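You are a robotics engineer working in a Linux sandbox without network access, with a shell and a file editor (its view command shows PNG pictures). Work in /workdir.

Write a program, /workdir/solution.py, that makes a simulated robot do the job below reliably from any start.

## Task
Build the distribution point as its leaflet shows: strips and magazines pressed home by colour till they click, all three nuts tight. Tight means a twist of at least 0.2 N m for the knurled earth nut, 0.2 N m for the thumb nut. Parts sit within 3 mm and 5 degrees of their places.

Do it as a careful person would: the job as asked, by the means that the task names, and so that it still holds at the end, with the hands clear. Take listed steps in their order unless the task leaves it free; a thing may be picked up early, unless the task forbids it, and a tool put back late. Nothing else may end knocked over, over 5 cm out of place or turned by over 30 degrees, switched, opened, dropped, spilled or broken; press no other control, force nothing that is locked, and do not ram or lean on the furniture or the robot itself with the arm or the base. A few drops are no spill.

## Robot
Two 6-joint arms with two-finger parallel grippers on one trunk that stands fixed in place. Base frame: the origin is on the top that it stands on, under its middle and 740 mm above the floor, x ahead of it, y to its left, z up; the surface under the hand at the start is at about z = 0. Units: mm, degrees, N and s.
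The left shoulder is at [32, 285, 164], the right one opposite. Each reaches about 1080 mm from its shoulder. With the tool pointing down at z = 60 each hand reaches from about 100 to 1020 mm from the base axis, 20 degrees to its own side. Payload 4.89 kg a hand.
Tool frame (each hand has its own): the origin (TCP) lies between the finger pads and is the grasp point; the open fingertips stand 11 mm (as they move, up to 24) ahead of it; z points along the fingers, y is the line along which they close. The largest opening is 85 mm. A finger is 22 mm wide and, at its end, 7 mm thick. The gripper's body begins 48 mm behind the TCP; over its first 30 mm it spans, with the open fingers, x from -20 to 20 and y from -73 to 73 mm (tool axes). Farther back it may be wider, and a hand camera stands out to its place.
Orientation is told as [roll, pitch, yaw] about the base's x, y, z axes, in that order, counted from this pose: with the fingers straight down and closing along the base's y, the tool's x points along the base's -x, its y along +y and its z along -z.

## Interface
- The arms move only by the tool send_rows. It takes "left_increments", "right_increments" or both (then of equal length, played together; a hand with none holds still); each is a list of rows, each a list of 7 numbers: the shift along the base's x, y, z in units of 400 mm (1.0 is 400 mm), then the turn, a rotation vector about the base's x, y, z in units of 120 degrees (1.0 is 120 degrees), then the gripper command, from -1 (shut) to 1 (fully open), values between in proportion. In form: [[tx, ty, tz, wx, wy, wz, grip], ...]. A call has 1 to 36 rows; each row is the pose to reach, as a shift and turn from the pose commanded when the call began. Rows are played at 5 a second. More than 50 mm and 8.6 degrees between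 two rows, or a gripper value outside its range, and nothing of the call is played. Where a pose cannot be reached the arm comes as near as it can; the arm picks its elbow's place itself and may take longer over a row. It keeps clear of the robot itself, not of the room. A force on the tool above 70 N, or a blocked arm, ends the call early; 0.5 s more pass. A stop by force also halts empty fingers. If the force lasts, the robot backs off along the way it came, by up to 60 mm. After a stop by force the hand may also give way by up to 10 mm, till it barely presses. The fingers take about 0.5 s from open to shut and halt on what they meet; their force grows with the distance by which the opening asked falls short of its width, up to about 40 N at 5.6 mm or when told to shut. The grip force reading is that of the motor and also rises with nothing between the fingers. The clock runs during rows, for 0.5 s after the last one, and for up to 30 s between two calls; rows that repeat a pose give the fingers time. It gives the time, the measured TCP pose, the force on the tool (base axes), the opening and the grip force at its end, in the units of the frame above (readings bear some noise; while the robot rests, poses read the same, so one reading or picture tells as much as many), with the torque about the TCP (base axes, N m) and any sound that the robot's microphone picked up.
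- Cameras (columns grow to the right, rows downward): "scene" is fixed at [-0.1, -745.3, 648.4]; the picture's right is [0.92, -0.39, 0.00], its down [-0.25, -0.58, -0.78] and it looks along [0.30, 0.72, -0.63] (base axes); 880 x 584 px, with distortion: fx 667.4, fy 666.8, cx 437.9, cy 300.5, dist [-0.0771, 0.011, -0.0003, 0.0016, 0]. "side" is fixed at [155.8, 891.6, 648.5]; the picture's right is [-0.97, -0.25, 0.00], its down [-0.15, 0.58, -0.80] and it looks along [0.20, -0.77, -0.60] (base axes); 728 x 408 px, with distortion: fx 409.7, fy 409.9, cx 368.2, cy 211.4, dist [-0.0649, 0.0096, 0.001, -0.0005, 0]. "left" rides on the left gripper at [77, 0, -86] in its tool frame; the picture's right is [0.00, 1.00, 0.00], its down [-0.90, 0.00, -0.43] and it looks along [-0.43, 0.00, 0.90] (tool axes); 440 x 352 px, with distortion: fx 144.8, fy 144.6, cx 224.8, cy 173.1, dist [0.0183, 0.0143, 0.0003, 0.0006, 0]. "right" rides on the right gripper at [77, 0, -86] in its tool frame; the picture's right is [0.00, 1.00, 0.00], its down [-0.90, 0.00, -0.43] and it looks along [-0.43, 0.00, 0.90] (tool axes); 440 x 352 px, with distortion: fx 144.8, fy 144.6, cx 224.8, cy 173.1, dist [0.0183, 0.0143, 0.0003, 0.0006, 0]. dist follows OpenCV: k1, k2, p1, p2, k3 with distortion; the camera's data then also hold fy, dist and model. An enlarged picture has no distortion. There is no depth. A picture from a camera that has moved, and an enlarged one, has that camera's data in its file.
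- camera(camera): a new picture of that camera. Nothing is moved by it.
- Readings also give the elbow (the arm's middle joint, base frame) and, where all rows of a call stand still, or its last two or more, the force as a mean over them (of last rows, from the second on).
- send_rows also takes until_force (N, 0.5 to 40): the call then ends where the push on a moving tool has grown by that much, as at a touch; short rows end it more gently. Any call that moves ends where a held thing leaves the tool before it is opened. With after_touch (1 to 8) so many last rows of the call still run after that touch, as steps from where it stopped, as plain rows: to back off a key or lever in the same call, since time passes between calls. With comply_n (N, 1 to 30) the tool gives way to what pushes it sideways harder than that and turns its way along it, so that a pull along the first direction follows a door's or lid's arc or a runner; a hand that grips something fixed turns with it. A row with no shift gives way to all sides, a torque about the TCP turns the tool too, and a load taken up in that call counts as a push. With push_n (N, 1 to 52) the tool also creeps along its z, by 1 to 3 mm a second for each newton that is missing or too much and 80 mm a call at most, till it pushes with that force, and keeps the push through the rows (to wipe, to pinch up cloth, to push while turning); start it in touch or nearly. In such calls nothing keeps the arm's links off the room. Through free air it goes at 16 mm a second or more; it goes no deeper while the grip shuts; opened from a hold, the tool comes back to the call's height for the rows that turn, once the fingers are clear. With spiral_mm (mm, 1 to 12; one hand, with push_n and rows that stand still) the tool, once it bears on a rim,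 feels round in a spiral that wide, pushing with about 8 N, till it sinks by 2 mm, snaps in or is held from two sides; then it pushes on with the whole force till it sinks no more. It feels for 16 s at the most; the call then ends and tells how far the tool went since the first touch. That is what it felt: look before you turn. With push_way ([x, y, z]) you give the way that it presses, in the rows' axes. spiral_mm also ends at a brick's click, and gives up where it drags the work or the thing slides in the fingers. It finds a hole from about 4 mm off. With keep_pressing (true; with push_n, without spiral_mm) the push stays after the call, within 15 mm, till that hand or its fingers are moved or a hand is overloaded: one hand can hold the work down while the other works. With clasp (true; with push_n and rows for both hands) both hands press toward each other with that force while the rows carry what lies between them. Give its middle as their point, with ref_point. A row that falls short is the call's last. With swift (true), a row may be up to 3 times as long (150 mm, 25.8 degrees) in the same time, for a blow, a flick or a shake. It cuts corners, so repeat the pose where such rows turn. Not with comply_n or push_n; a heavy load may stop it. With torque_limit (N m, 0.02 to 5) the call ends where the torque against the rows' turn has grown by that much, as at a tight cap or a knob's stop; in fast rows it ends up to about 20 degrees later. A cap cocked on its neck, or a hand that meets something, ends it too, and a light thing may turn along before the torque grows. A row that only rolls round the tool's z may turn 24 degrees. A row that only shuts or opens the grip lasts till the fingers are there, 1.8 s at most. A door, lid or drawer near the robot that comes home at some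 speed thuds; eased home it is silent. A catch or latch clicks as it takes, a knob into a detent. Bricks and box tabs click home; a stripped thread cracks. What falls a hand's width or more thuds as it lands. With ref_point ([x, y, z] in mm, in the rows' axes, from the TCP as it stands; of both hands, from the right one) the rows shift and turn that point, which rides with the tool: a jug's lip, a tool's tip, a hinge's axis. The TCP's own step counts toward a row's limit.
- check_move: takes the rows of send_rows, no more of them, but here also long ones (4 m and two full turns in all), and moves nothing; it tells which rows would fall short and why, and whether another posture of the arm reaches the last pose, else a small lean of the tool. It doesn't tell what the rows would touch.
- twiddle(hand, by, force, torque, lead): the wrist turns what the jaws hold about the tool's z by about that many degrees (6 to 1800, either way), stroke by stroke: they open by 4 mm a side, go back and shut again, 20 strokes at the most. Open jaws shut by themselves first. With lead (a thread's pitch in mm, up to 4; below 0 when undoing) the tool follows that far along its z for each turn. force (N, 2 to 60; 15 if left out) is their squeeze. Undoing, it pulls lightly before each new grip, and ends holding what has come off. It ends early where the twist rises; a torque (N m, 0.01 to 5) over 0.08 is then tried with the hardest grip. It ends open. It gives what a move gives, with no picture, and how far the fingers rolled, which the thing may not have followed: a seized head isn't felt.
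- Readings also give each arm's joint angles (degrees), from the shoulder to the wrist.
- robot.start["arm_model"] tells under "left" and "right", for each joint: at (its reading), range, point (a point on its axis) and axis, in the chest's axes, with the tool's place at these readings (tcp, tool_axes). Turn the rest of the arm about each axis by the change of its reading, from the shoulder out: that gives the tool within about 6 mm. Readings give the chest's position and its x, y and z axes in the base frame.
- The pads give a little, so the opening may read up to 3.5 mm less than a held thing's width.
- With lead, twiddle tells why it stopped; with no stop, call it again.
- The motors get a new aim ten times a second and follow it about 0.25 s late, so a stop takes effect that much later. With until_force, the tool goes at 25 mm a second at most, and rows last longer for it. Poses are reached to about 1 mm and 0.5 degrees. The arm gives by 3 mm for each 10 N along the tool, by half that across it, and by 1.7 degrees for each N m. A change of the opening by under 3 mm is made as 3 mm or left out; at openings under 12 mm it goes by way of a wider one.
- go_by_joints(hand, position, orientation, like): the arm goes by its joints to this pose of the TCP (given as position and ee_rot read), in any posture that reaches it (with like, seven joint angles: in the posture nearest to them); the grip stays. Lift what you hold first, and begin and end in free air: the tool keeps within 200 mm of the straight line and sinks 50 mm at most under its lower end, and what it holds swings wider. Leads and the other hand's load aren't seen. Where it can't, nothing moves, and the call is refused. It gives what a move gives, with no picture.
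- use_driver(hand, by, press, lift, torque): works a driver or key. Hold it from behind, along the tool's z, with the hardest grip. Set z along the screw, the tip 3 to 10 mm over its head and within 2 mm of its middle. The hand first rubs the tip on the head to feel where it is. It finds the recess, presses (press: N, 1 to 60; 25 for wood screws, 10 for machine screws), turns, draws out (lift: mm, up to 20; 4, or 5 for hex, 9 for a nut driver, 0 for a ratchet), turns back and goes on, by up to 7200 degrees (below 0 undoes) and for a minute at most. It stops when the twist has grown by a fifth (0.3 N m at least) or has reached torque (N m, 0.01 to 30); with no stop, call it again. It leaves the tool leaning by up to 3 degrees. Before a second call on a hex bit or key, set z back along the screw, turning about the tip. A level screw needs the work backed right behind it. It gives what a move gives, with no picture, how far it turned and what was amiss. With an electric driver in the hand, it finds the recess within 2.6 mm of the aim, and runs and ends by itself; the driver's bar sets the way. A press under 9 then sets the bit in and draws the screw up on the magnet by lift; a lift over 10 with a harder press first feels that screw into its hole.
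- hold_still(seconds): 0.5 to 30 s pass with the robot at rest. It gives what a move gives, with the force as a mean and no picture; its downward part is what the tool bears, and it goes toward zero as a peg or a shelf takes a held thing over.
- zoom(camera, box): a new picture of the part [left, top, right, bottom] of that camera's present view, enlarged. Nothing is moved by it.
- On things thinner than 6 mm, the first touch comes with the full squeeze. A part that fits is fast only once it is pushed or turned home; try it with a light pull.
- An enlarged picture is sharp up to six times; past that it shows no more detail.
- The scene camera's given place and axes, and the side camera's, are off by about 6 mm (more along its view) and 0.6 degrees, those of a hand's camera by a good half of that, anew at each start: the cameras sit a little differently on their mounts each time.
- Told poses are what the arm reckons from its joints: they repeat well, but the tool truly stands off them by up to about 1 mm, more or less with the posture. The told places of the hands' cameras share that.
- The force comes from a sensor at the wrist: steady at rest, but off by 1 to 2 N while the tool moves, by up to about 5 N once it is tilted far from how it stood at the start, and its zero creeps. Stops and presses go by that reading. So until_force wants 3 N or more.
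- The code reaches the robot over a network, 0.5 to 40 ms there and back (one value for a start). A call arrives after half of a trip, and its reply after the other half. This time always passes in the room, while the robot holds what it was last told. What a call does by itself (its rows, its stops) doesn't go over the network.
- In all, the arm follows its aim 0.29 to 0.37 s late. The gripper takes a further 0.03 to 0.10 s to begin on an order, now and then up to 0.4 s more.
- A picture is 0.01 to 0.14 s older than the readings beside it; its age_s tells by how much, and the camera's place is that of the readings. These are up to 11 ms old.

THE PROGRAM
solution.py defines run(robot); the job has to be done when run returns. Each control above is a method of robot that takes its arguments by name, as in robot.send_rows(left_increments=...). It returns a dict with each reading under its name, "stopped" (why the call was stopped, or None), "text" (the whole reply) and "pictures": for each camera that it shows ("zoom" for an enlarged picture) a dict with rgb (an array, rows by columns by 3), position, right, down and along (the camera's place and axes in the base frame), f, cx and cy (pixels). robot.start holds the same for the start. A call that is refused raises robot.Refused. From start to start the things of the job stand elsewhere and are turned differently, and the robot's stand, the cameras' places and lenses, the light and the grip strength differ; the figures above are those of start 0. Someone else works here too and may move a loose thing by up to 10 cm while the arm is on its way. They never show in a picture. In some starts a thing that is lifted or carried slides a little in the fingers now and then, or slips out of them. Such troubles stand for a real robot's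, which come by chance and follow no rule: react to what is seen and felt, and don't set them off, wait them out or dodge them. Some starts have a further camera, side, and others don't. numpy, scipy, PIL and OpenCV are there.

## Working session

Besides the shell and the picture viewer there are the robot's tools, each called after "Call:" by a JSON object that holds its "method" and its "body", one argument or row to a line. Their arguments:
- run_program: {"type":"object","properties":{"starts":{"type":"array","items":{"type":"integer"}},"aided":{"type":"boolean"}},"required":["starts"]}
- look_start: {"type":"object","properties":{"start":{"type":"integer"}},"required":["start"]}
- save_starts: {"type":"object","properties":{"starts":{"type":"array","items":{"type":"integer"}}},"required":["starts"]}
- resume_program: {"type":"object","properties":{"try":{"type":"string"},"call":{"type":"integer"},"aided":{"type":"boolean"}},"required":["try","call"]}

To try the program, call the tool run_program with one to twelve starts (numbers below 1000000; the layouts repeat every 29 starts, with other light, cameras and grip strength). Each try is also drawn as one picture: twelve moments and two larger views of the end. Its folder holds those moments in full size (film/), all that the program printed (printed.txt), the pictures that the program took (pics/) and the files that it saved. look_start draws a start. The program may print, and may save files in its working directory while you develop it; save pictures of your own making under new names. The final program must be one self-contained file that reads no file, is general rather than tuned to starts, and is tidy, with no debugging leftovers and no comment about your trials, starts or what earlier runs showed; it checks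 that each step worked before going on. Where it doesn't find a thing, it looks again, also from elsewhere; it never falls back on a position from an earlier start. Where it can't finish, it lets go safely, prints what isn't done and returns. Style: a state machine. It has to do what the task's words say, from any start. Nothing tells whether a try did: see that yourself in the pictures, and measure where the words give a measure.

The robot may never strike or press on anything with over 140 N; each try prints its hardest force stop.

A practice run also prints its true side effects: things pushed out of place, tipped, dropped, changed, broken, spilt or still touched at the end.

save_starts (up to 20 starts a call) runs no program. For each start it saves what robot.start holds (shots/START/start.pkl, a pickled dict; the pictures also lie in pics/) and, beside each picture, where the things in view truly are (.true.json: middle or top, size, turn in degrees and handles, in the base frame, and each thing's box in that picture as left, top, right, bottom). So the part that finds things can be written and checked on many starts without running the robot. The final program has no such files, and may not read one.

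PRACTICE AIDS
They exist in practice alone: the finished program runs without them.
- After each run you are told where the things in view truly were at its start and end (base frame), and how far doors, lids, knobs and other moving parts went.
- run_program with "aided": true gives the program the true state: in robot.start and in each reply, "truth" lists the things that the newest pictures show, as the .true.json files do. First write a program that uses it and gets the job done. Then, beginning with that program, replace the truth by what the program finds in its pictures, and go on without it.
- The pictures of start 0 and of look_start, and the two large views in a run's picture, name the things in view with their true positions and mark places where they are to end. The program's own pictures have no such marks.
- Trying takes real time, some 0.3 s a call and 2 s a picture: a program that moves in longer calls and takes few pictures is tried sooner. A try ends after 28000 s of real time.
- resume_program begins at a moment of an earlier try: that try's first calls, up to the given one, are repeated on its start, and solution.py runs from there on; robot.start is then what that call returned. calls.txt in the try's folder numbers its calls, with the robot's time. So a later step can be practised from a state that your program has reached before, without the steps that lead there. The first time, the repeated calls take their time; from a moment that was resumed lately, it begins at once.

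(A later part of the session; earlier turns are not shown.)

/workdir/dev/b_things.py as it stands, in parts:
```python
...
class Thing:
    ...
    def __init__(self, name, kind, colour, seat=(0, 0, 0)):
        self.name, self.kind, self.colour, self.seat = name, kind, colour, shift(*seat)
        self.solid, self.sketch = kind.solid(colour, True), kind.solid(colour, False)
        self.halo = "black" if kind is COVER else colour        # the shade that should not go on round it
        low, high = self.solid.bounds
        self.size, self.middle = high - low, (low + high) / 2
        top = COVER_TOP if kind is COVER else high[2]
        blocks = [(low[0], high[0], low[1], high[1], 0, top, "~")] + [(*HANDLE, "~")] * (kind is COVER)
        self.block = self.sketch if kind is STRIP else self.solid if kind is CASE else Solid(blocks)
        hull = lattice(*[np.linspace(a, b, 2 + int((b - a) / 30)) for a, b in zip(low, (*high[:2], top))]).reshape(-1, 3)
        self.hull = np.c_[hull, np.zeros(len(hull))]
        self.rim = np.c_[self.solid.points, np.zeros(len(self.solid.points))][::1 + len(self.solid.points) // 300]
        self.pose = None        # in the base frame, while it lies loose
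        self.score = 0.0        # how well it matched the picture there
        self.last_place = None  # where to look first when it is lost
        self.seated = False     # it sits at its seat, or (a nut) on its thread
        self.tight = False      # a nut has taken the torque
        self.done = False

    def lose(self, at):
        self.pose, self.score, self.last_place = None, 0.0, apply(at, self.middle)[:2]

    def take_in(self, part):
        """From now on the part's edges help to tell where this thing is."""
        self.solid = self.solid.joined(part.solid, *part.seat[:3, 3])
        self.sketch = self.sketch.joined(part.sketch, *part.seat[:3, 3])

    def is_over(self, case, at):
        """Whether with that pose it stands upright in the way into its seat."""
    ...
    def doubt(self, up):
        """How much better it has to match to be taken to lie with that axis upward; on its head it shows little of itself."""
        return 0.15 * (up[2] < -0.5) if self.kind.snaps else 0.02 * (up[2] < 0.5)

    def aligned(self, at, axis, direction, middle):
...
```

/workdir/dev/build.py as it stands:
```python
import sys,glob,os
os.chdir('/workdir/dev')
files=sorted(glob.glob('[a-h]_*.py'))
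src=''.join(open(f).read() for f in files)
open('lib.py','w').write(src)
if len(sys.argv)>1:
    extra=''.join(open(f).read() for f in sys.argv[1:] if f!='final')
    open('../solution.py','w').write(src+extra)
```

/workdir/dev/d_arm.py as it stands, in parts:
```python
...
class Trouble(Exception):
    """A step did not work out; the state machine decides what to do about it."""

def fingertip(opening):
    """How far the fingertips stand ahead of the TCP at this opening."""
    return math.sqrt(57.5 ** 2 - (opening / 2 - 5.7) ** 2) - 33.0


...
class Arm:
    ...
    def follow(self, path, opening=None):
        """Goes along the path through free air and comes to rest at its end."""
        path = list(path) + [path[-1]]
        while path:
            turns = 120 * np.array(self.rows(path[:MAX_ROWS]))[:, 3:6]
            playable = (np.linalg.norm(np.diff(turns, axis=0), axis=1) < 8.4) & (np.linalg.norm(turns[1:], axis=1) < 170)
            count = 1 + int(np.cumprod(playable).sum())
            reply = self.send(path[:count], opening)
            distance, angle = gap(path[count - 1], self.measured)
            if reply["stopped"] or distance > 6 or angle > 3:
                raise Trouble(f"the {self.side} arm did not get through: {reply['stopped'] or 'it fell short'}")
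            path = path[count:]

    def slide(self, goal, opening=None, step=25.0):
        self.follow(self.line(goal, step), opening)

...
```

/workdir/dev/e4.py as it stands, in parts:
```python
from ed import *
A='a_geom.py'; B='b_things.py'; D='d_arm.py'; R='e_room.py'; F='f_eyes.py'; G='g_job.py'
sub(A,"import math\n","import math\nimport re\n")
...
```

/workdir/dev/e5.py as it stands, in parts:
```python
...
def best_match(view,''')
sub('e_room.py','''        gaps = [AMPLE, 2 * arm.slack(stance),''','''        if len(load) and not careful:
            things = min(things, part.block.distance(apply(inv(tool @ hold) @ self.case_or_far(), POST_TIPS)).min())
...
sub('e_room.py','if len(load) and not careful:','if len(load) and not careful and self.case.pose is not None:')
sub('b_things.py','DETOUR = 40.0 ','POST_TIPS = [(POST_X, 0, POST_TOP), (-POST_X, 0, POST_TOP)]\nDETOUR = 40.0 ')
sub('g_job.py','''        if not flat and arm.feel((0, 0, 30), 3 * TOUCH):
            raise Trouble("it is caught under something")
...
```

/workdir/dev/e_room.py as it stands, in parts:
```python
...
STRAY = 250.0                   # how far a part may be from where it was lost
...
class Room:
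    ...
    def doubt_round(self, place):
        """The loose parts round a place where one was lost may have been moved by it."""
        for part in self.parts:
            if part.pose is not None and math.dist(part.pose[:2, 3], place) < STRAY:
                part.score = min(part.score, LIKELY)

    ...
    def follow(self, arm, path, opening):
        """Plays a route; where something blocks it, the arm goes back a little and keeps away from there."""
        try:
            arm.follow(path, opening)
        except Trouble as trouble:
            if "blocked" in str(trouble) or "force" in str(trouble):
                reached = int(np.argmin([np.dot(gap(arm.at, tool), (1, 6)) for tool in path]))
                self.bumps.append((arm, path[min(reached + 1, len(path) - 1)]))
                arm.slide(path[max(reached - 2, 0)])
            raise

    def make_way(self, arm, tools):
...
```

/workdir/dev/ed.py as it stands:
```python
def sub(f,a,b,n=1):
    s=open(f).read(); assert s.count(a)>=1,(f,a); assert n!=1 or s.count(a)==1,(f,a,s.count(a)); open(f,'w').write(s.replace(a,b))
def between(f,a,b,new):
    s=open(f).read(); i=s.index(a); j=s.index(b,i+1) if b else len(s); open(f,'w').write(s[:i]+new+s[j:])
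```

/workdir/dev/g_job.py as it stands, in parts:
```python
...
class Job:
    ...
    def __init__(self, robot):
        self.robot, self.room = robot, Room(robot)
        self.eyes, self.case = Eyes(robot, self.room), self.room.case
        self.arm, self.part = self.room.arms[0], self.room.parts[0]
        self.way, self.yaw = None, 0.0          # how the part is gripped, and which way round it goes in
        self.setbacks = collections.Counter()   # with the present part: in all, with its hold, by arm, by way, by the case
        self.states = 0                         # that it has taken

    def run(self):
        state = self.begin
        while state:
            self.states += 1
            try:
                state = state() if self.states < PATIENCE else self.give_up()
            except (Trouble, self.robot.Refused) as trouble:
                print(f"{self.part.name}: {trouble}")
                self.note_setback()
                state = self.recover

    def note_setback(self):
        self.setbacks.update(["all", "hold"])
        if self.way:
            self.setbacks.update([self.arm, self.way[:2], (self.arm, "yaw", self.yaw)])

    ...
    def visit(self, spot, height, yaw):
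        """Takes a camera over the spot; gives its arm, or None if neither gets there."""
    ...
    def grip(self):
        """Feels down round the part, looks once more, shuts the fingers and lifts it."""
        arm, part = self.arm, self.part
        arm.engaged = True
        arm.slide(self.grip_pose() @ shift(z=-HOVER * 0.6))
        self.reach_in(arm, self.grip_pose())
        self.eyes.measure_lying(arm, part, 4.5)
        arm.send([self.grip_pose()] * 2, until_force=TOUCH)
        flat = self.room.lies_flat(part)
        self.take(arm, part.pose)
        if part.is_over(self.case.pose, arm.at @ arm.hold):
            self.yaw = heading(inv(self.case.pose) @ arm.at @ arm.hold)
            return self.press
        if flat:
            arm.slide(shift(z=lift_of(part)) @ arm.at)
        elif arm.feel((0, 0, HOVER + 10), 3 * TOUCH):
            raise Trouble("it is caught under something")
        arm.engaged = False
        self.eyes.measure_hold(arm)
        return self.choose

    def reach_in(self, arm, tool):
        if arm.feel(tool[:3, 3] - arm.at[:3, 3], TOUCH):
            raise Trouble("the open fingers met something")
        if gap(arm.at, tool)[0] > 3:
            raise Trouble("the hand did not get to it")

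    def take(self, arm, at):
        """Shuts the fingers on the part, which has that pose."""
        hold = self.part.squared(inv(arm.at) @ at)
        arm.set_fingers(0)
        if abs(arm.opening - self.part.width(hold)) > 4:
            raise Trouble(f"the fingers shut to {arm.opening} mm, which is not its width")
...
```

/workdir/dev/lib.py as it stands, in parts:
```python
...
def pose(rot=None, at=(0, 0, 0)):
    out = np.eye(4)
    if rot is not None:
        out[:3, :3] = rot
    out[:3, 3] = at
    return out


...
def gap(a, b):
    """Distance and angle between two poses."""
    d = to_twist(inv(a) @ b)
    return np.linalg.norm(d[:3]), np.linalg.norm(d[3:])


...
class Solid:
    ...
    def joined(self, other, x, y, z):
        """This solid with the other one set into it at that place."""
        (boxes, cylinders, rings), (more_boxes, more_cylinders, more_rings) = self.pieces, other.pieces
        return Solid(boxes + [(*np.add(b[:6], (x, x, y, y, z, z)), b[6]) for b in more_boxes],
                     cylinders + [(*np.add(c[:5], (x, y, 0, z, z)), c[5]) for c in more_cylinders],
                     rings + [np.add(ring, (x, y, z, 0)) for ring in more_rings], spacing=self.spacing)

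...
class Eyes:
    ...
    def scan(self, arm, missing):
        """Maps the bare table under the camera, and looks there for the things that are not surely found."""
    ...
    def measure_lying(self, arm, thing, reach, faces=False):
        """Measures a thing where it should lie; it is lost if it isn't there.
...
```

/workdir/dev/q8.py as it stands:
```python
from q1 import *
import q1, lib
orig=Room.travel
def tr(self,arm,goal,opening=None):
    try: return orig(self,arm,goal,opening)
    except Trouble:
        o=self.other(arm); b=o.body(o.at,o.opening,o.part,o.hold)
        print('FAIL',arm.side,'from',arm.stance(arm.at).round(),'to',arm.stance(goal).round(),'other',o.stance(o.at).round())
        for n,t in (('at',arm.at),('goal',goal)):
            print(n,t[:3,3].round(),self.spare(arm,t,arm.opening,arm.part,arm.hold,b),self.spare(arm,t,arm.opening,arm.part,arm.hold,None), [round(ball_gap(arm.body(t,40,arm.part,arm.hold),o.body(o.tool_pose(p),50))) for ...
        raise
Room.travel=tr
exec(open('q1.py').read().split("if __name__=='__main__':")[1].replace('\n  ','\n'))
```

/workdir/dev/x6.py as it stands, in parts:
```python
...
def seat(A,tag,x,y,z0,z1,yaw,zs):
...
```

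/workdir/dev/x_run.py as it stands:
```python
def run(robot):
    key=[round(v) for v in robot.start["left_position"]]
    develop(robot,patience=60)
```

View /workdir/pics/m.png

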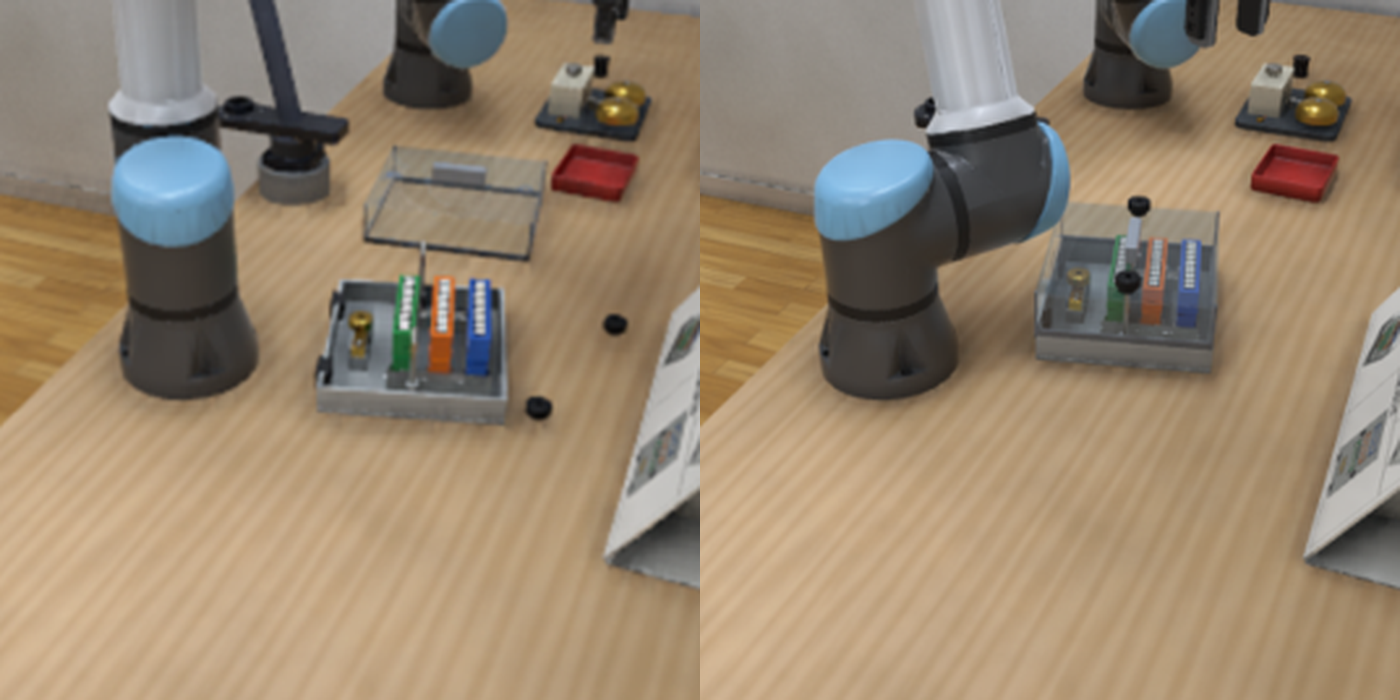

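```bash
cd /workdir/dev; python3 sl.py 028_start78 596 680 | cut -c1-200 | head -70; cat c_vision.py
```

```text
see 597_188 identify case~ q=0.66 like=0.76/1.0 d=[-10.3 15.9 -0.2 0 0 -92.1] at=[276.0 -237.9 -0.2] yaw=-77.1 up=[0 0 1] px=0.9 cpu=5.4
see 597_189 identify cover~ q=0.61 like=0.80/1.0 d=[-7.8 3.1 0 0 0 -2.5] at=[281.6 -249.5 -0] yaw=12.5 up=[0 0 1] px=0.9 cpu=0.2
see 598_190 identify case~ q=0.39 like=0.48/0.7 d=[-7.5 -6.8 0 0.0 0 179.5] at=[631.8 -250.5 0] yaw=-90.5 up=[0 0 1] px=1.1 cpu=5.8
see 598_191 identify cover~ q=0.52 like=0.77/0.6 d=[-5.4 -5.1 0.1 0 0.0 -0.5] at=[630.1 -248.5 0.1] yaw=89.5 up=[0 0 1] px=1.1 cpu=0.1
see 599_192 identify case~ q=0.17 like=0.18/1.0 d=[12.5 -9.3 0 0 0 174.4] at=[469.5 -216.3 0] yaw=-170.6 up=[0 0 1] px=1.1 cpu=4.8
see 599_193 identify cover~ q=0.28 like=0.34/1.0 d=[7.8 -6.6 0 0 0 -6.2] at=[464.2 -214.9 0] yaw=8.8 up=[0 0 1] px=1.1 cpu=0.1
see 600_194 identify second grommet~ q=0.57 like=0.64/1.0 d=[-0.5 5.2 0 0.0 0 121.2] at=[479.5 -192.8 0] yaw=121.2 up=[0 0 1] px=1.9 cpu=0.2
see 600_195 identify second thumb nut~ q=0.88 like=0.94/1.0 d=[-1.2 1.5 -0.2 0 0 7.9] at=[478.8 -196.6 -0.2] yaw=7.9 up=[0 0 1] px=1.9 cpu=0.0
see 607_196 identify case~ q=0.63 like=0.74/1.0 d=[17.0 15.1 -0.3 0 0 -91] at=[275.0 -237.7 -0.3] yaw=-76.0 up=[0 0 1] px=0.9 cpu=5.7
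see 607_197 identify cover~ q=0.55 like=0.75/1.0 d=[15.7 1.3 0 0 0 0.3] at=[277.4 -251.3 -0] yaw=15.3 up=[0 0 1] px=1.0 cpu=0.2
see 608_198 identify case~ q=0.16 like=0.24/0.5 d=[-20.2 7.2 0 0.0 0 90.3] at=[388.7 -215.0 0] yaw=105.3 up=[0 0 1] px=1.1 cpu=4.7
see 608_199 identify cover~ q=0.23 like=0.40/0.3 d=[-17.6 -7.9 0.1 0 0.0 -5.1] at=[395.0 -228.9 0.1] yaw=9.9 up=[0 0 1] px=1.1 cpu=0.1
see 633_200 identify case~ q=0.70 like=0.79/1.0 d=[17.2 13.3 -0.3 -0.1 0 -91.8] at=[275.7 -238.7 -0.3] yaw=-76.8 up=[0 0 1] px=1.1 cpu=5.8
see 633_201 identify cover~ q=0.60 like=0.80/1.0 d=[18.4 -2.2 0 0 0 -2.7] at=[280.9 -253.3 -0] yaw=12.3 up=[0 0 1] px=1.1 cpu=0.2
see 634_202 identify cover~ q=0.34 like=0.48/1.0 d=[12.5 -1.7 0.1 0 0 -5.9] at=[482.5 -352.7 0.1] yaw=-5.9 up=[0 0 1] px=1.4 cpu=0.2
see 635_203 identify cover~ q=0.28 like=0.32/0.9 d=[2.1 -0.3 0 0 0 -0] at=[464.7 -196.3 0] yaw=105.0 up=[0 0 1] px=1.2 cpu=0.2
FOUND case [275.7 -238.6 47.9] 0.70 MISSING []
STATE carry first thumb nut right t=1088 call=635 way=(0,42) hold=[0.9 -0.1 -0.9 0 1.8 -0]
see 640_204 lying case q=0.72 like=0.76/0.8 d=[-1.3 0.5 0.2 0 -0.1 0.7] at=[275.9 -237.3 0.2] yaw=-76.1 up=[0 0 1] px=0.8 cpu=4.6
see 641_205 hold first thumb nut* q=0.83 like=0.00/0.0 d=[0 0 0.0 0 -0.1 0.3] at=[296.2 -323.2 120.2] yaw=43.0 up=[0 0 1] px=5.1 cpu=0.1
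STATE line_up first thumb nut right t=1118 call=642 way=(0,42) hold=[0.9 -0.1 -0.8 0 1.7 0.3]
see 645_206 hold first thumb nut* q=0.81 like=0.00/0.0 d=[0 0 0 0.0 0 0.1] at=[296.5 -321.9 111.5] yaw=43.8 up=[0 0 1] px=5.1 cpu=0.1
see 646_207 seat case q=0.68 like=0.00/0.0 d=[0.2 -0.6 0.9 0.2 0.1 -0.2] at=[275.8 -237.4 1.1] yaw=-76.3 up=[0 0 1] px=2.2 cpu=0.7
STATE press first thumb nut right t=1128 call=647 way=(0,42) hold=[0.9 -0.1 -0.8 0 1.7 0.4]
sink 6.0 -> height 5.22 side [0.3 -0.2]
height 5.22
STATE tighten first thumb nut right t=1130 call=648 way=(0,42) hold=[0.9 -0.1 -0.8 0 1.7 0.4]
height 68.35
STATE check first thumb nut right t=1287 call=657 way=(0,42)
see 658_208 lying case q=0.70 like=0.73/0.9 d=[0.3 -0.3 0.1 0 -0.2 -0.2] at=[275.5 -238.0 0.1] yaw=-76.5 up=[0 0 1] px=0.9 cpu=4.4
see 659_209 seated first thumb nut q=0.77 like=0.90/1.0 d=[-0.1 -0.6 0.4 0.1 0.1 -0] at=[295.2 -322.3 86.9] yaw=-76.5 up=[0 0 1] px=4.4 cpu=0.3
STATE approach second thumb nut right t=1287 call=659 way=None
see 662_210 lying second thumb nut q=0.77 like=0.92/1.0 d=[1.3 -0.1 0.1 0.1 -0.1 -0] at=[480.1 -196.5 0.1] yaw=7.9 up=[0 0 1] px=4.4 cpu=0.1
see 662_211 lying second thumb nut q=0.77 like=0.92/1.0 d=[1.3 -0.1 0.1 0.1 -0.1 -0] at=[480.1 -196.5 0.1] yaw=7.9 up=[0 0 1] px=4.4 cpu=1.2
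STATE grip second thumb nut right t=1296 call=663 way=(0,42)
see 666_212 lying second thumb nut q=0.74 like=0.87/1.0 d=[-0.3 -0.2 0 0 0 -0] at=[479.8 -196.7 -0] yaw=7.9 up=[0 0 1] px=6.4 cpu=0.1
see 669_213 learn_hold second thumb nut q=0.72 like=0.00/0.0 d=[0.2 -0.1 -0.1 0.1 -0.5 -0] at=[480.2 -196.7 -0.7] yaw=7.8 up=[0 0 1] px=5.1 cpu=0.0
see 671_214 hold second thumb nut* q=0.87 like=0.00/0.0 d=[0 0 0 0 -0.1 -0] at=[479.7 -196.9 69.7] yaw=7.7 up=[0 0 1] px=5.1 cpu=0.0
STATE carry second thumb nut right t=1306 call=671 way=(0,42) hold=[0.2 -0.1 -0.1 0.1 -0.6 -0]
see 674_215 lying case q=0.72 like=0.75/0.7 d=[-0.4 -0.4 0.6 0 0.0 -0] at=[274.9 -237.5 0.6] yaw=-76.6 up=[0 0 1] px=0.9 cpu=4.4
see 675_216 hold second thumb nut* q=0.71 like=0.00/0.0 d=[0 0 0.0 0 0 -0] at=[255.2 -152.3 120.1] yaw=73.6 up=[0 0 1] px=5.1 cpu=0.1
STATE line_up second thumb nut right t=1310 call=676 way=(0,42) hold=[0.2 -0.1 -0.1 0.1 -0.6 -0.1]
see 679_217 hold second thumb nut* q=0.70 like=0.00/0.0 d=[0 0 0 0 0 0] at=[254.4 -153.8 111.8] yaw=73.6 up=[0 0 1] px=5.1 cpu=0.1
see 680_218 seat case q=0.59 like=0.00/0.0 d=[-0.2 -0.4 0.1 0.2 -0.1 0.2] at=[275.3 -237.3 0.2] yaw=-76.3 up=[0 0 1] px=2.8 cpu=0.8

# ------------------------------------------------------------------------------------------------ vision

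SHADES = ("green", "orange", "blue", "brass", "black", "white", "grey", "wood")
CELL = 2.5                      # the pitch of maps of the table


def camera_pose(picture):
    axes = np.c_[picture["right"], picture["down"], picture["along"]]
    return pose(Rotation.from_matrix(axes).as_matrix(), picture["position"])


def sample(image, pixels, smooth=cv2.INTER_LINEAR):
    """The image's values at an (m, n, 2) array of pixels."""
    return cv2.remap(image, np.ascontiguousarray(pixels, np.float32), None, smooth, borderMode=cv2.BORDER_REPLICATE)


def twists_within(reach, step):
    """Twists on a grid that reaches so far to both sides in each of the six directions."""
    counts = np.round(np.divide(reach, step)).astype(int)
    return lattice(*[np.arange(-n, n + 1) for n in counts]).reshape(-1, 6) * np.asarray(step, float)


def twisted(start, frame, twist):
    """The pose after a twist that is given in the frame's axes and about its origin."""
    return frame @ from_twist(twist) @ inv(frame) @ start


def shades_of(rgb):
    """How much each pixel looks like each of the SHADES, with the table's wood as the reference."""
    red, green, blue = np.log(cv2.GaussianBlur(rgb.astype(np.float32), (0, 0), 0.5) + 10).transpose(2, 0, 1)
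    warm, cold, light = red - green, blue - green, (red + green + blue) / 3
    woody = (np.abs(warm - 0.15) < 0.12) & (np.abs(cold + 0.26) < 0.12)
    if woody.mean() > 0.08:
        warm, cold = warm - np.median(warm[woody]) + 0.17, cold - np.median(cold[woody]) - 0.24
        light = light - np.median(light[woody])
    else:
        light = light - np.median(light)
    chroma = np.hypot(warm, cold)
    neutral, dark = ramp(chroma, 0.2, 0.1), ramp(light, -0.5, -0.8)
    return np.array([ramp(np.minimum(-warm, -warm - 1.2 * cold), 0.08, 0.2),
                     ramp(warm, 0.27, 0.38) * ramp(cold, -0.1, -0.2),
                     ramp(cold, 0.12, 0.28),
                     ramp(-cold - 1.4 * warm, 0.07, 0.17) * ramp(warm, -0.08, -0.02),
                     dark * ramp(chroma, 0.45, 0.35),
                     neutral * ramp(light, -0.3, 0.0),
                     neutral * (1 - dark),
                     ramp(np.hypot(warm - 0.17, cold + 0.24), 0.14, 0.07) * (1 - dark)])


class View:
    """An enlarged picture of a hand camera, and the ways to lay a model over it."""

    def __init__(self, picture, mount):
        self.rgb = picture["rgb"]
        self.size = np.array(self.rgb.shape[1::-1])
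        self.f, self.centre = picture["f"], np.array([picture["cx"], picture["cy"]])
        self.pose = camera_pose(picture) @ mount
        self.eye = self.pose[:3, 3]
        self.tone = self.rgb.astype(np.float32)
        grain = np.median(np.abs(self.tone - cv2.GaussianBlur(self.tone, (0, 0), 1.2))[::3, ::3])
        self.tone *= 0.9 / max(grain, 0.9)
        self.shades = shades_of(self.rgb)
        self.free = np.ones(self.rgb.shape[:2], np.uint8)       # pixels that the robot does not fill
        self.screens = []                                       # (solid, pose) of what may stand in the way

    def blank_out(self, balls):
        angle = np.radians(np.arange(0, 360, 30))[:, None]
        for *middle, radius in balls:
            if apply(inv(self.pose), middle)[2] > radius + 20:
                first = unit(np.cross(middle - self.eye, self.pose[:3, 0]))
                second = unit(np.cross(middle - self.eye, first))
                rim = self.project(middle + (radius + 3) * (first * np.cos(angle) + second * np.sin(angle)))
                cv2.fillConvexPoly(self.free, rim.round().astype(np.int32), 0)

    def project(self, points):
        local = apply(inv(self.pose), points)
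        return local[..., :2] / np.maximum(local[..., 2:], 1.0) * self.f + self.centre

    def project_twisted(self, points, frame, twists):
        """Pixels of the points for each of the twists."""
        seen = inv(self.pose) @ frame
        turns = seen[:3, :3] @ Rotation.from_rotvec(twists[:, 3:], degrees=True).as_matrix()
        local = apply(inv(frame), points).astype(np.float32) @ turns.transpose(0, 2, 1).astype(np.float32)
        local += apply(seen, twists[:, :3])[:, None].astype(np.float32)
        return local[..., :2] / local[..., 2:] * np.float32(self.f) + self.centre.astype(np.float32)

    def rays(self, pixels):
        """The lines of sight through the pixels, each as a long vector from the eye."""
        return 2000 * np.c_[(pixels - self.centre) / self.f, np.ones(len(pixels))] @ self.pose[:3, :3].T

    def scale(self, point):
        """Pixels to a millimetre at this point."""
        return self.f / max(apply(inv(self.pose), point)[2], 1.0)

    def indices(self, pixels):
        """The rows and columns of the nearest pixels."""
        nearest = np.clip(pixels + 0.5, 0, self.size - 1).astype(int)
        return nearest[..., 1], nearest[..., 0]

    def covers(self, pixels, border=0.0):
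        inside = ((pixels >= border) & (pixels <= self.size - 1 - border)).all(-1)
        return inside & (self.free[self.indices(pixels)] > 0)

    def shows(self, points, border=0.0):
        """Which points lie in the picture with nothing known in front of them."""
        shown = self.covers(self.project(points), border)
        for solid, at in self.screens:
            shown &= solid.first_hit(apply(inv(at), points), apply(inv(at), self.eye), 1.0)[0] < 0
        return shown

    # colours

    def plan(self, shade, cells):
        """The shade at each of a map's cells, and which of them the picture covers."""
        pixels = self.project(cells)
        return sample(self.shades[SHADES.index(shade)], pixels), self.covers(pixels)

    def notice(self, shade, patch, count):
        """The likeliest places (score, x, y, yaw) of a patch of this shade with another shade round it."""
        length, width, height, border = patch
        cells = lattice(np.arange(-100, 760, CELL), self.eye[1] + np.arange(-450, 450, CELL), [height])[:, :, 0]
        amount, covered = self.plan(shade, cells)
        amount = (amount * covered).astype(np.float32)
        reach = np.arange(-math.ceil(math.hypot(length, width) / 2 / CELL) - 4, 1) * CELL
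        offsets = lattice(*[np.r_[reach, -reach[-2::-1]]] * 2)
        yaws, scores = np.arange(0, 180, 180 if length == width else 7.5), []
        for yaw in yaws:
            beyond = (np.abs(offsets @ turn(Z, yaw)[:2, :2]) - (length / 2, width / 2)).max(2)
            inside, around = ramp(beyond, 1.25, -1.25) * (beyond >= -border), 1.0 * ((beyond > 3) & (beyond < 9))
            scores.append(cv2.filter2D(amount, -1, inside / inside.sum() - around / around.sum()))
        best, places = np.max(scores, 0), []
        while len(places) < count and best.max() > 0.18:
            row, column = np.unravel_index(best.argmax(), best.shape)
            yaw = yaws[np.argmax([score[row, column] for score in scores])]
            places.append((best[row, column], *cells[row, column, :2], yaw))
            along = (cells[..., :2] - cells[row, column, :2]) @ turn(Z, yaw)[:2, :2]
            best[(np.abs(along) < (0.7 * length, 0.8 * width)).all(2)] = 0
        return places

    def surface(self, solid, at, shade, count=2500):
        """Points of the solid's visible surface and of a halo round it, their shades and weights, and the share shown."""
        corners = self.project(apply(at, solid.corners))
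        halo = 4 * self.scale(apply(at, solid.bounds.mean(0)))
        low, high = corners.min(0) - halo, corners.max(0) + halo
        step = math.sqrt(np.prod(high - low) / count)
        pixels = lattice(np.arange(low[0], high[0], step), np.arange(low[1], high[1], step)).reshape(-1, 2)
        rays = self.rays(pixels)
        eye, ends = apply(inv(at), self.eye), apply(inv(at), self.eye + rays)
        near, depth = solid.first_hit(eye, ends, 3.5)
        rays, ends, depth = rays[near >= 0], ends[near >= 0], depth[near >= 0]
        piece, inner = solid.first_hit(eye, ends)
        points = self.eye + rays * np.where(piece >= 0, inner, depth)[:, None]
        shades = np.array([SHADES.index(name.strip("~")) for name in solid.colours + [shade]])[piece]
        shown = self.shows(points)
        inside = shown & (piece >= 0)
        weights = 1 / np.sqrt(np.bincount(shades[inside], minlength=len(SHADES)) + count / 125)[shades]
        weights *= np.where(piece >= 0, 1.0, -0.7) / max(weights[inside].sum(), math.sqrt(count) / 50)
        return points[shown], shades[shown], weights[shown], inside.sum() / max((piece >= 0).sum(), 1)

    def likeness(self, solid, at, shade):
        """How well the picture's colours fit the solid (1 at best), and the share of it that is in view."""
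        points, shades, weights, shown = self.surface(solid, at, shade)
        return self.shades[(shades, *self.indices(self.project(points)))] @ weights, shown

    # edges

    def outline(self, solid, at, border):
        """The solid's visible edge points, and the edges' normals in the picture."""
        eye = apply(inv(at), self.eye)
        points, tangents, outward = solid.edges_from(eye)
        free = solid.first_hit(points + 0.1 * (outward + unit(eye - points)), eye)[0] < 0
        points, ahead = apply(at, points[free]), apply(at, (points + 0.1 * tangents)[free])
        shown = self.shows(points, border)
        return points[shown], unit(self.project(ahead[shown]) - self.project(points[shown]))[:, ::-1] * (1, -1)

    def nearest_edges(self, pixels, normals, reach):
        """How far along each normal the picture has an edge, and how strong that is."""
        steps = np.arange(-reach - 1, reach + 1.01, 0.5)
        lines = pixels[:, None] + steps[:, None] * normals[:, None]
        along = (normals[:, ::-1] * (1, -1))[:, None]
        profile = sum(sample(self.tone, lines + k * along, cv2.INTER_CUBIC) for k in range(-2, 3)) / 5
        slope = np.linalg.norm(profile[:, 3:] - profile[:, :-3], axis=2) / 1.5
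        steps = (steps[3:] + steps[:-3]) / 2
        peaks = (slope[:, 1:-1] > slope[:, :-2]) & (slope[:, 1:-1] >= slope[:, 2:])
        merit = peaks * np.sqrt(slope[:, 1:-1]) * np.exp(-0.5 * (steps[1:-1] / (0.6 * reach)) ** 2)
        best, rows = merit.argmax(1) + 1, np.arange(len(pixels))
        before, top, after = slope[rows, best - 1], slope[rows, best], slope[rows, best + 1]
        offsets = steps[best] + 0.25 * (before - after) / np.minimum(before - 2 * top + after, -1e-6)
        return np.where(peaks.any(1), offsets, reach), np.where(peaks.any(1), top, 0.0)

    def fit(self, solid, start, frame, spread, reach=1.5, twist=(0,) * 6):
        """Fits a pose to the edges within reach (mm); spread is its uncertainty in the frame's six directions.

        Gives the pose, and the share of the solid's edges that the picture bears out.
        """
        twist, spread, share = np.array(twist, float), np.array(spread, float), 0.0
        scale = self.scale(apply(start, solid.bounds.mean(0)))
        fine = max(1.5, 0.5 * scale)
        for window in [*np.geomspace(max(reach * scale, fine), fine, 4), fine]:
            points, normals = self.outline(solid, twisted(start, frame, twist), window + 3)
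            if len(points) < 12:
                return start, 0.0
            offsets, strength = self.nearest_edges(self.project(points), normals, window)
            nudged = self.project_twisted(points, frame, np.vstack([np.zeros(6), 0.1 * np.eye(6)]))
            slopes = ((nudged[1:] - nudged[0]) * normals).sum(2).T / 0.1
            trust = np.clip((strength - 1.5) / 6, 0, 1) * 60 / len(points) / (fine / 5) ** 2
            step = np.zeros(6)
            for width in np.geomspace(window, max(window / 3, fine / 2), 4):
                weights = trust / (1 + ((offsets - slopes @ step) / width) ** 2) ** 2
                step = np.linalg.solve(slopes.T @ (slopes * weights[:, None]) + np.diag(spread ** -2.0),
                                       slopes.T @ (weights * offsets) - twist / spread ** 2)
            twist += step
            share = np.mean((np.abs(offsets - slopes @ step) < 0.45 * fine) & (strength > 2.5))
        return twisted(start, frame, twist), share

    def edge_field(self):
        """The direction of the edge at each pixel, as a vector at the doubled angle."""
        soft = cv2.GaussianBlur(self.tone, (0, 0), 0.9)
        across, down = (cv2.Sobel(soft, cv2.CV_32F, *order) / 8 for order in ((1, 0), (0, 1)))
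        tensor = np.dstack([(across ** 2 - down ** 2).sum(2), (2 * across * down).sum(2)])
        return tensor / (np.linalg.norm(tensor, axis=2, keepdims=True) + 16)

    def trace(self, solid, at):
        """A copy of the solid that has the edges which this picture shows on it."""
        grid = lattice(*[np.arange(4.0, n - 4, 3) for n in self.size]).reshape(-1, 2)
        eye = apply(inv(at), self.eye)
        grid = grid[solid.first_hit(eye, apply(inv(at), self.eye + self.rays(grid)), 1.0)[0] >= 0]
        field = self.edge_field[self.indices(grid)]
        angle = np.arctan2(field[:, 1], field[:, 0]) / 2
        normals = np.c_[np.cos(angle), np.sin(angle)]
        offsets, strength = self.nearest_edges(grid, normals, 1.5)
        pixels = grid + offsets[:, None] * normals
        rays, beside = (self.rays(p) for p in (pixels, pixels + normals[:, ::-1] * (1, -1)))
        depth = solid.first_hit(eye, apply(inv(at), self.eye + rays), 0.4)[1]
        clear = np.isfinite(depth) & (strength > 4) & (np.linalg.norm(field, axis=1) > 0.35)
        points = self.eye + rays[clear] * depth[clear, None]
        shown = self.shows(points)
        return solid.with_edges(apply(inv(at), points[shown]), unit(beside - rays)[clear][shown] @ at[:3, :3])

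    def search(self, solid, start, frame, spread, reach, step, shade=None, tries=3):
        """Like fit, but begins at the most promising twists within reach; a shade lets the colours count too.

        Gives the pose and how well it fits (1 at best).
        """
        twists, coarse = twists_within(reach, step), max(step[:2])
        blur = max(0.8, 0.4 * coarse * self.scale(apply(start, solid.bounds.mean(0))))
        field = cv2.GaussianBlur(self.edge_field, (0, 0), blur)
        scores = np.full(len(twists), -1.0)
        for turned in np.unique(twists[:, 3:], axis=0):
            members, middle = (twists[:, 3:] == turned).all(1), np.r_[0, 0, 0, turned]
            at, shifts = twisted(start, frame, middle), twists[members] - middle
            points, normals = self.outline(solid, at, 2)
            if len(points) < 12:
                continue
            keep = slice(None, None, 1 + len(points) // 250)
            wanted = np.c_[normals[keep, 0] ** 2 - normals[keep, 1] ** 2, 2 * normals[keep, 0] * normals[keep, 1]]
            scores[members] = (sample(field, self.project_twisted(points[keep], frame, shifts)) * wanted).sum(2).mean(1)
            if shade:
                points, shades, weights, _ = self.surface(solid, at, shade, 500)
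                scores[members] += self.shades[(shades, *self.indices(self.project_twisted(points, frame, shifts)))] @ weights
        results = []
        for _ in range(min(tries, len(twists))):
            best = twists[scores.argmax()]
            at, share = self.fit(solid, start, frame, spread, coarse, best)
            results.append((at, (share + self.likeness(solid, at, shade)[0]) / 2 if shade else share))
            scores[(np.abs(twists - best) < 1.5 * np.array(step)).all(1)] = -2
        return max(results, key=lambda result: result[1])
```

```bash
cd /workdir/dev; cat > e_tmp.py <<'E'
from ed import *
sub('d_arm.py','''def fingertip(opening):''','''class Bump(Trouble):
    """A hand or an arm met something that was not known to be there."""


def fingertip(opening):''')
sub('d_arm.py','''            if reply["stopped"] or distance > 6 or angle > 3:
                raise Trouble(f"the {self.side} arm did not get through: {reply['stopped'] or 'it fell short'}")
''','''            if "left the tool" in (reply["stopped"] or ""):
                raise Trouble("it slipped out of the fingers")
            if reply["stopped"] or distance > 6 or angle > 3:
                raise Bump(f"the {self.side} arm did not get through: {reply['stopped'] or 'it fell short'}")
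''')
sub('e_room.py','''        except Trouble as trouble:
            if "blocked" in str(trouble) or "force" in str(trouble):
                reached = int(np.argmin([np.dot(gap(arm.at, tool), (1, 6)) for tool in path]))
                self.bumps.append((arm, path[min(reached + 1, len(path) - 1)]))
                arm.slide(path[max(reached - 2, 0)])
            raise
''','''        except Bump:
            reached = int(np.argmin([np.dot(gap(arm.at, tool), (1, 6)) for tool in path]))
            self.bumps.append((arm, path[min(reached + 1, len(path) - 1)]))
            arm.slide(path[max(reached - 2, 0)])
            raise
''')
sub('g_job.py','''raise Trouble("the open fingers met something")''','''raise Bump("the open fingers met something")''')
sub('g_job.py','''        self.states = 0                         # that it has taken
''','''        self.states = 0                         # that it has taken
        self.bumped = False                     # the last setback was an unforeseen touch
''')
sub('g_job.py','''                self.note_setback()
                state = self.recover
''','''                self.note_setback()
                state, self.bumped = self.recover, isinstance(trouble, Bump)
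''')
sub('g_job.py','''            arm.engaged = False
        return self.choose

''','''            arm.engaged = False
        return self.look_round if self.bumped and self.case.pose is not None else self.choose

    def look_round(self):
        """Looks from above at the place of an unforeseen touch, where someone may have put the case or a part."""
        place = self.arm.at[:2, 3]
        self.room.doubt_round(place)
        arm = self.visit(place, 330, 135 * self.setbacks["all"])
        if arm:
            self.eyes.scan(arm, self.part)
            if math.dist(place, self.case.pose[:2, 3]) < STRAY + 50:
                self.eyes.measure_lying(arm, self.case, 9)
        return self.choose

''')
sub('b_things.py','''        self.done = False

    def lose''','''        self.done = False
        self.fitted = 0         # how many parts it has taken in

    def lose''')
sub('b_things.py','''        self.sketch = self.sketch.joined(part.sketch, *part.seat[:3, 3])
''','''        self.sketch = self.sketch.joined(part.sketch, *part.seat[:3, 3])
        self.fitted += 1
''')
sub('b_things.py','''        """How much better it has to match to be taken to lie with that axis upward; on its head it shows little of itself."""
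        return 0.15 * (up[2] < -0.5) if self.kind.snaps else 0.02 * (up[2] < 0.5)
''','''        """How much better it has to match to be taken to lie with that axis upward.

        On its head a long part shows little of itself; the fuller the case, the less can be mistaken for it.
        """
        return 0.15 * (up[2] < -0.5) if self.kind.snaps else 0.02 * (up[2] < 0.5) - 0.01 * self.fitted
''')
E
python3 e_tmp.py; rm e_tmp.py; cat x_dev.py | sed -n 1,200p | grep -n "def run\|Trouble\|recover" ; python3 sl.py 028_start78 191 200 all | cut -c1-250
```

```text
87:                room.make_way(arm,[tool]); room.travel(arm,tool); arm.set_fingers(70); arm.send([arm.at]*3); arm.set_fingers(0); raise Trouble('TEST DROP '+mode)
109:            except (Trouble,robot.Refused) as e: log.note(f'TROUBLE in {name}: {e}'); print(f'[t={log.t:.0f} call={log._n} {name}]',end=' '); raise
115:    for name in 'begin choose find approach drag shift_case grip hand_over put_down let_go carry line_up press tighten release check recover give_up finish'.split(): wraps(name)
see 191_57 hold first grommet* q=0.80 like=0.00/0.0 d=[-0.1 0 0.0 0 0.1 -0] at=[493.5 -351.7 69.9] yaw=167.3 up=[0 0 1] px=4.5 cpu=0.0
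STATE carry first grommet left t=396 call=191 way=(35,31) hold=[0.2 -0.1 -0.1 -0.5 0 -0]
#192 R check_move {right: 6r [-6.8,184.2,0,-0,0,30,-1]} -> every row is in reach
#193 R {right: 7r [-6.8,184.2,0,-0,0,30,-1]} -> t399.5; p[400,-315.1,441.3]; r[0.1,0,-4.9]; F[-0.4,0.2,0.5]; M[-0.03,-0.09,0.01]; w0.0; ff24.9;
#194 L check_move {left: 10r [-275.6,-64.9,51,-0.6,0.2,-61.9,-1]} -> left hand would fall short: row 7,8,9,10 (row 7: the arm would meet the other arm; short by 27.0 mm and 6.0 degrees; another posture of the arm reaches the last pose)
TROUBLE in carry: no free way was found for the left arm
STATE recover first grommet left t=400 call=194 way=(35,31) hold=[0.2 -0.1 -0.1 -0.5 0 -0]
#195 R hold_still {seconds: 0.5} -> t401.9; p[400.1,-315.3,441.3]; r[0.2,0,-5]; mF[-0.21,0.05,0.29]; M[0.02,-0.07,0.02]; w0.0; ff25.0;
STATE carry first grommet left t=402 call=195 way=(35,31) hold=[0.2 -0.1 -0.1 -0.5 0 -0]
#196 L check_move {left: 10r [-275.6,-64.3,50.4,-0.6,0.2,-62,-1]} -> left hand would fall short: row 7,8,9,10 (row 7: the arm would meet the other arm; short by 24.0 mm and 5.0 degrees; another posture of the arm reaches the last pose)
TROUBLE in carry: no free way was found for the left arm
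STATE recover first grommet left t=402 call=196 way=(35,31) hold=[0.2 -0.1 -0.1 -0.5 0 -0]
#197 R hold_still {seconds: 0.5} -> t405.5; p[400.1,-315.3,441.3]; r[0.2,0,-5]; mF[-0.22,0.06,0.4]; M[0.02,-0.06,0.02]; w0.0; ff25.5;
STATE carry first grommet left t=406 call=197 way=(35,31) hold=[0.2 -0.1 -0.1 -0.5 0 -0]
#198 L check_move {left: 10r [-275.6,-64.3,50.4,-0.6,0.2,-62,-1]} -> left hand would fall short: row 7,8,9,10 (row 7: the arm would meet the other arm; short by 24.0 mm and 5.0 degrees; another posture of the arm reaches the last pose)
TROUBLE in carry: no free way was found for the left arm
STATE recover first grommet left t=406 call=198 way=(35,31) hold=[0.2 -0.1 -0.1 -0.5 0 -0]
#199 R hold_still {seconds: 0.5} -> t409.3; p[400.1,-315.3,441.3]; r[0.2,0,-5]; mF[-0.18,0.08,0.43]; M[-0.03,-0.09,0.01]; w0.0; ff25.0;
STATE carry first grommet left t=409 call=199 way=(35,31) hold=[0.2 -0.1 -0.1 -0.5 0 -0]
STATE put_down first grommet left t=409 call=199 way=(35,31) hold=[0.2 -0.1 -0.1 -0.5 0 -0]
#200 L check_move {left: 30r [-194.1,512.7,-0.5,-0.3,-0.8,102.7,-1]} -> every row is in reach
```

```bash
cd /workdir/dev; sed -n 60,150p x_dev.py
```

```text
                record(view,solid,caller,kind,start,frame,a,at,q,t,a[3] if kind=='search' and len(a)>3 else None)
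            return at,q
        setattr(View,kind,g)
    wrapv('search'); wrapv('fit'); bm=best_match
    def best_match(view,thing,solid,trials,*a):
        depth[0]+=1; t=time.process_time()
        try: q,at=bm(view,thing,solid,trials,*a)
        finally: depth[0]-=1
        caller=sys._getframe(1).f_code.co_name
        if caller!='identify' or q>0.55 or thing.last_place is not None and thing.pose is None: record(view,solid,caller,'match',trials[0][1],trials[0][2],(trials,*a),at,q,t,thing.halo)
        return q,at
    dice=np.random.default_rng(int(abs(robot.start['left_position'][0]*1000+robot.start['right_position'][1]*10))); dropped=set()
    for p in job.room.parts: p.done=p.name in skip
    def drop():
        arm,part,room=job.arm,job.part,job.room; dropped.add(part.name); mode=drops(part,dice)
        if not mode: return
        for _ in range(200):
            if mode=='path':
                share=dice.uniform(0.25,0.8)
                tool=on_table(*(share*job.case.pose[:2,3]+(1-share)*arm.at[:2,3]),heading(arm.at@arm.hold)+dice.uniform(-30,30))@shift(z=POST_TOP+15)@inv(arm.hold)
            elif mode=='case':
                spot=(job.case.pose@part.seat)[:2,3]*0.5+job.case.pose[:2,3]*0.5+dice.uniform(-55,55,2)*(0.5 if part.kind is COVER else 1)
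                tool=on_table(*spot,dice.uniform(0,360))@shift(z=POST_TOP+24)@inv(arm.hold)
            else:
                tool=shift(*dice.uniform(-120,120,2),dice.uniform(30,70))@pose(at=arm.at[:3,3])@turn(Z,dice.uniform(0,360))@turn((X,Y)[dice.integers(2) if not part.kind.snaps and part.kind is not BAR else 0],dice.uniform(50,85))@TOOL_DOWN
                if np.linalg.norm((tool-job.case.pose)[:2,3])<190 or tool[0,3]>470: continue
            if room.spare(arm,tool,60,part,arm.hold)>2 and max(room.park_rooms(arm,[tool],part,arm.hold))>2:
                room.make_way(arm,[tool]); room.travel(arm,tool); arm.set_fingers(70); arm.send([arm.at]*3); arm.set_fingers(0); raise Trouble('TEST DROP '+mode)
    began=[None,0]; dragged=set(); visit=job.visit
    job.visit=lambda *a:None if log.t-began[1]>limit else visit(*a)
    if along:
        grips=Thing.grips
        def some(t,up):
            if t.name not in along or up[2]<=0: return grips(t,up)
            return [(0,t.grip(np.array(up),yaw,s*along[t.name])) for yaw in (0,180) for s in (1,-1)]
        Thing.grips=some
    def wraps(name):
        f=getattr(job,name)
        def g():
            a=job.arm; hold=f' hold={f1(to_twist(a.hold@job.way.grip))}' if a.part and job.way and job.way.arm is a else f' HOLD={f1(to_twist(a.hold))}' if a.part else ''
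            log.note(f'STATE {name} {job.part.name} {a.side} t={log.t:.0f} call={log._n} way={job.way and (job.way.number,round(job.way.opening))}{hold}')
            if stop_after and name=='choose' and job.room.parts[stop_after-1].done: return job.finish
            if began[0] is not job.part: began[:]=job.part,log.t
            if log.t-began[1]>limit and name in('approach','find','drag'): return job.give_up
            if name=='approach' and job.part.name in (*force_drag,*drag_only) and job.part.name not in dragged: dragged.add(job.part.name); return job.drag
            if name=='approach' and job.part.name in drag_only and job.setbacks['all']: job.part.done=True; return job.choose
            try:
                if drops and name in('carry','hand_over') and job.part.name not in dropped: drop()
                r=f()
            except (Trouble,robot.Refused) as e: log.note(f'TROUBLE in {name}: {e}'); print(f'[t={log.t:.0f} call={log._n} {name}]',end=' '); raise
            if name in('press','tighten'): log.note(f'  height {job.height():.2f}')
            if name=='find': log.note('FOUND '+'; '.join(f'{t.name} {f1(apply(t.pose,t.middle))} {t.score:.2f}' for t in job.room.things if t.pose is not None and (t is job.part or log.t<100 or t is job.case))+' MISSING '+str([t.name for t in job.room.sought() if t.pose is None]))
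            if (drops or force_drag) and name=='give_up': job.part.done=True; job.arm.part=None; return job.choose
            return r
        setattr(job,name,g)
    for name in 'begin choose find approach drag shift_case grip hand_over put_down let_go carry line_up press tighten release check recover give_up finish'.split(): wraps(name)
    sink=job.sink
    def sink2(force):
        r=sink(force); log.note(f'  sink {force} -> height {job.height():.2f} side {f1((job.arm.at-job.seat_pose())[:2,3])} {"SNAP" if "snap" in r else ""}'); return r
    job.sink=sink2
    try: job.run()
    except Exception: traceback.print_exc(file=sys.stdout)
    print('end t',log.t,'calls',log._n)
_print=print
def print(*a,**k):
    if not str(a[0]).endswith(': done'): _print(*[str(x)[:130] for x in a],**k)
```

```bash
cd /workdir/dev; sed -i "s/check recover give_up finish'/check recover look_round give_up finish'/" x_dev.py; python3 build.py; python3 q8.py 0 3; python3 build.py x_dev.py x_run.py
```

```text
3 cpu 20 s 164 l/11 l/11 ln/11 l/12 l/12 l>12/11 r>12/11 l>11/5 r>11/5 l/5 l/12 l/11 l/10
```

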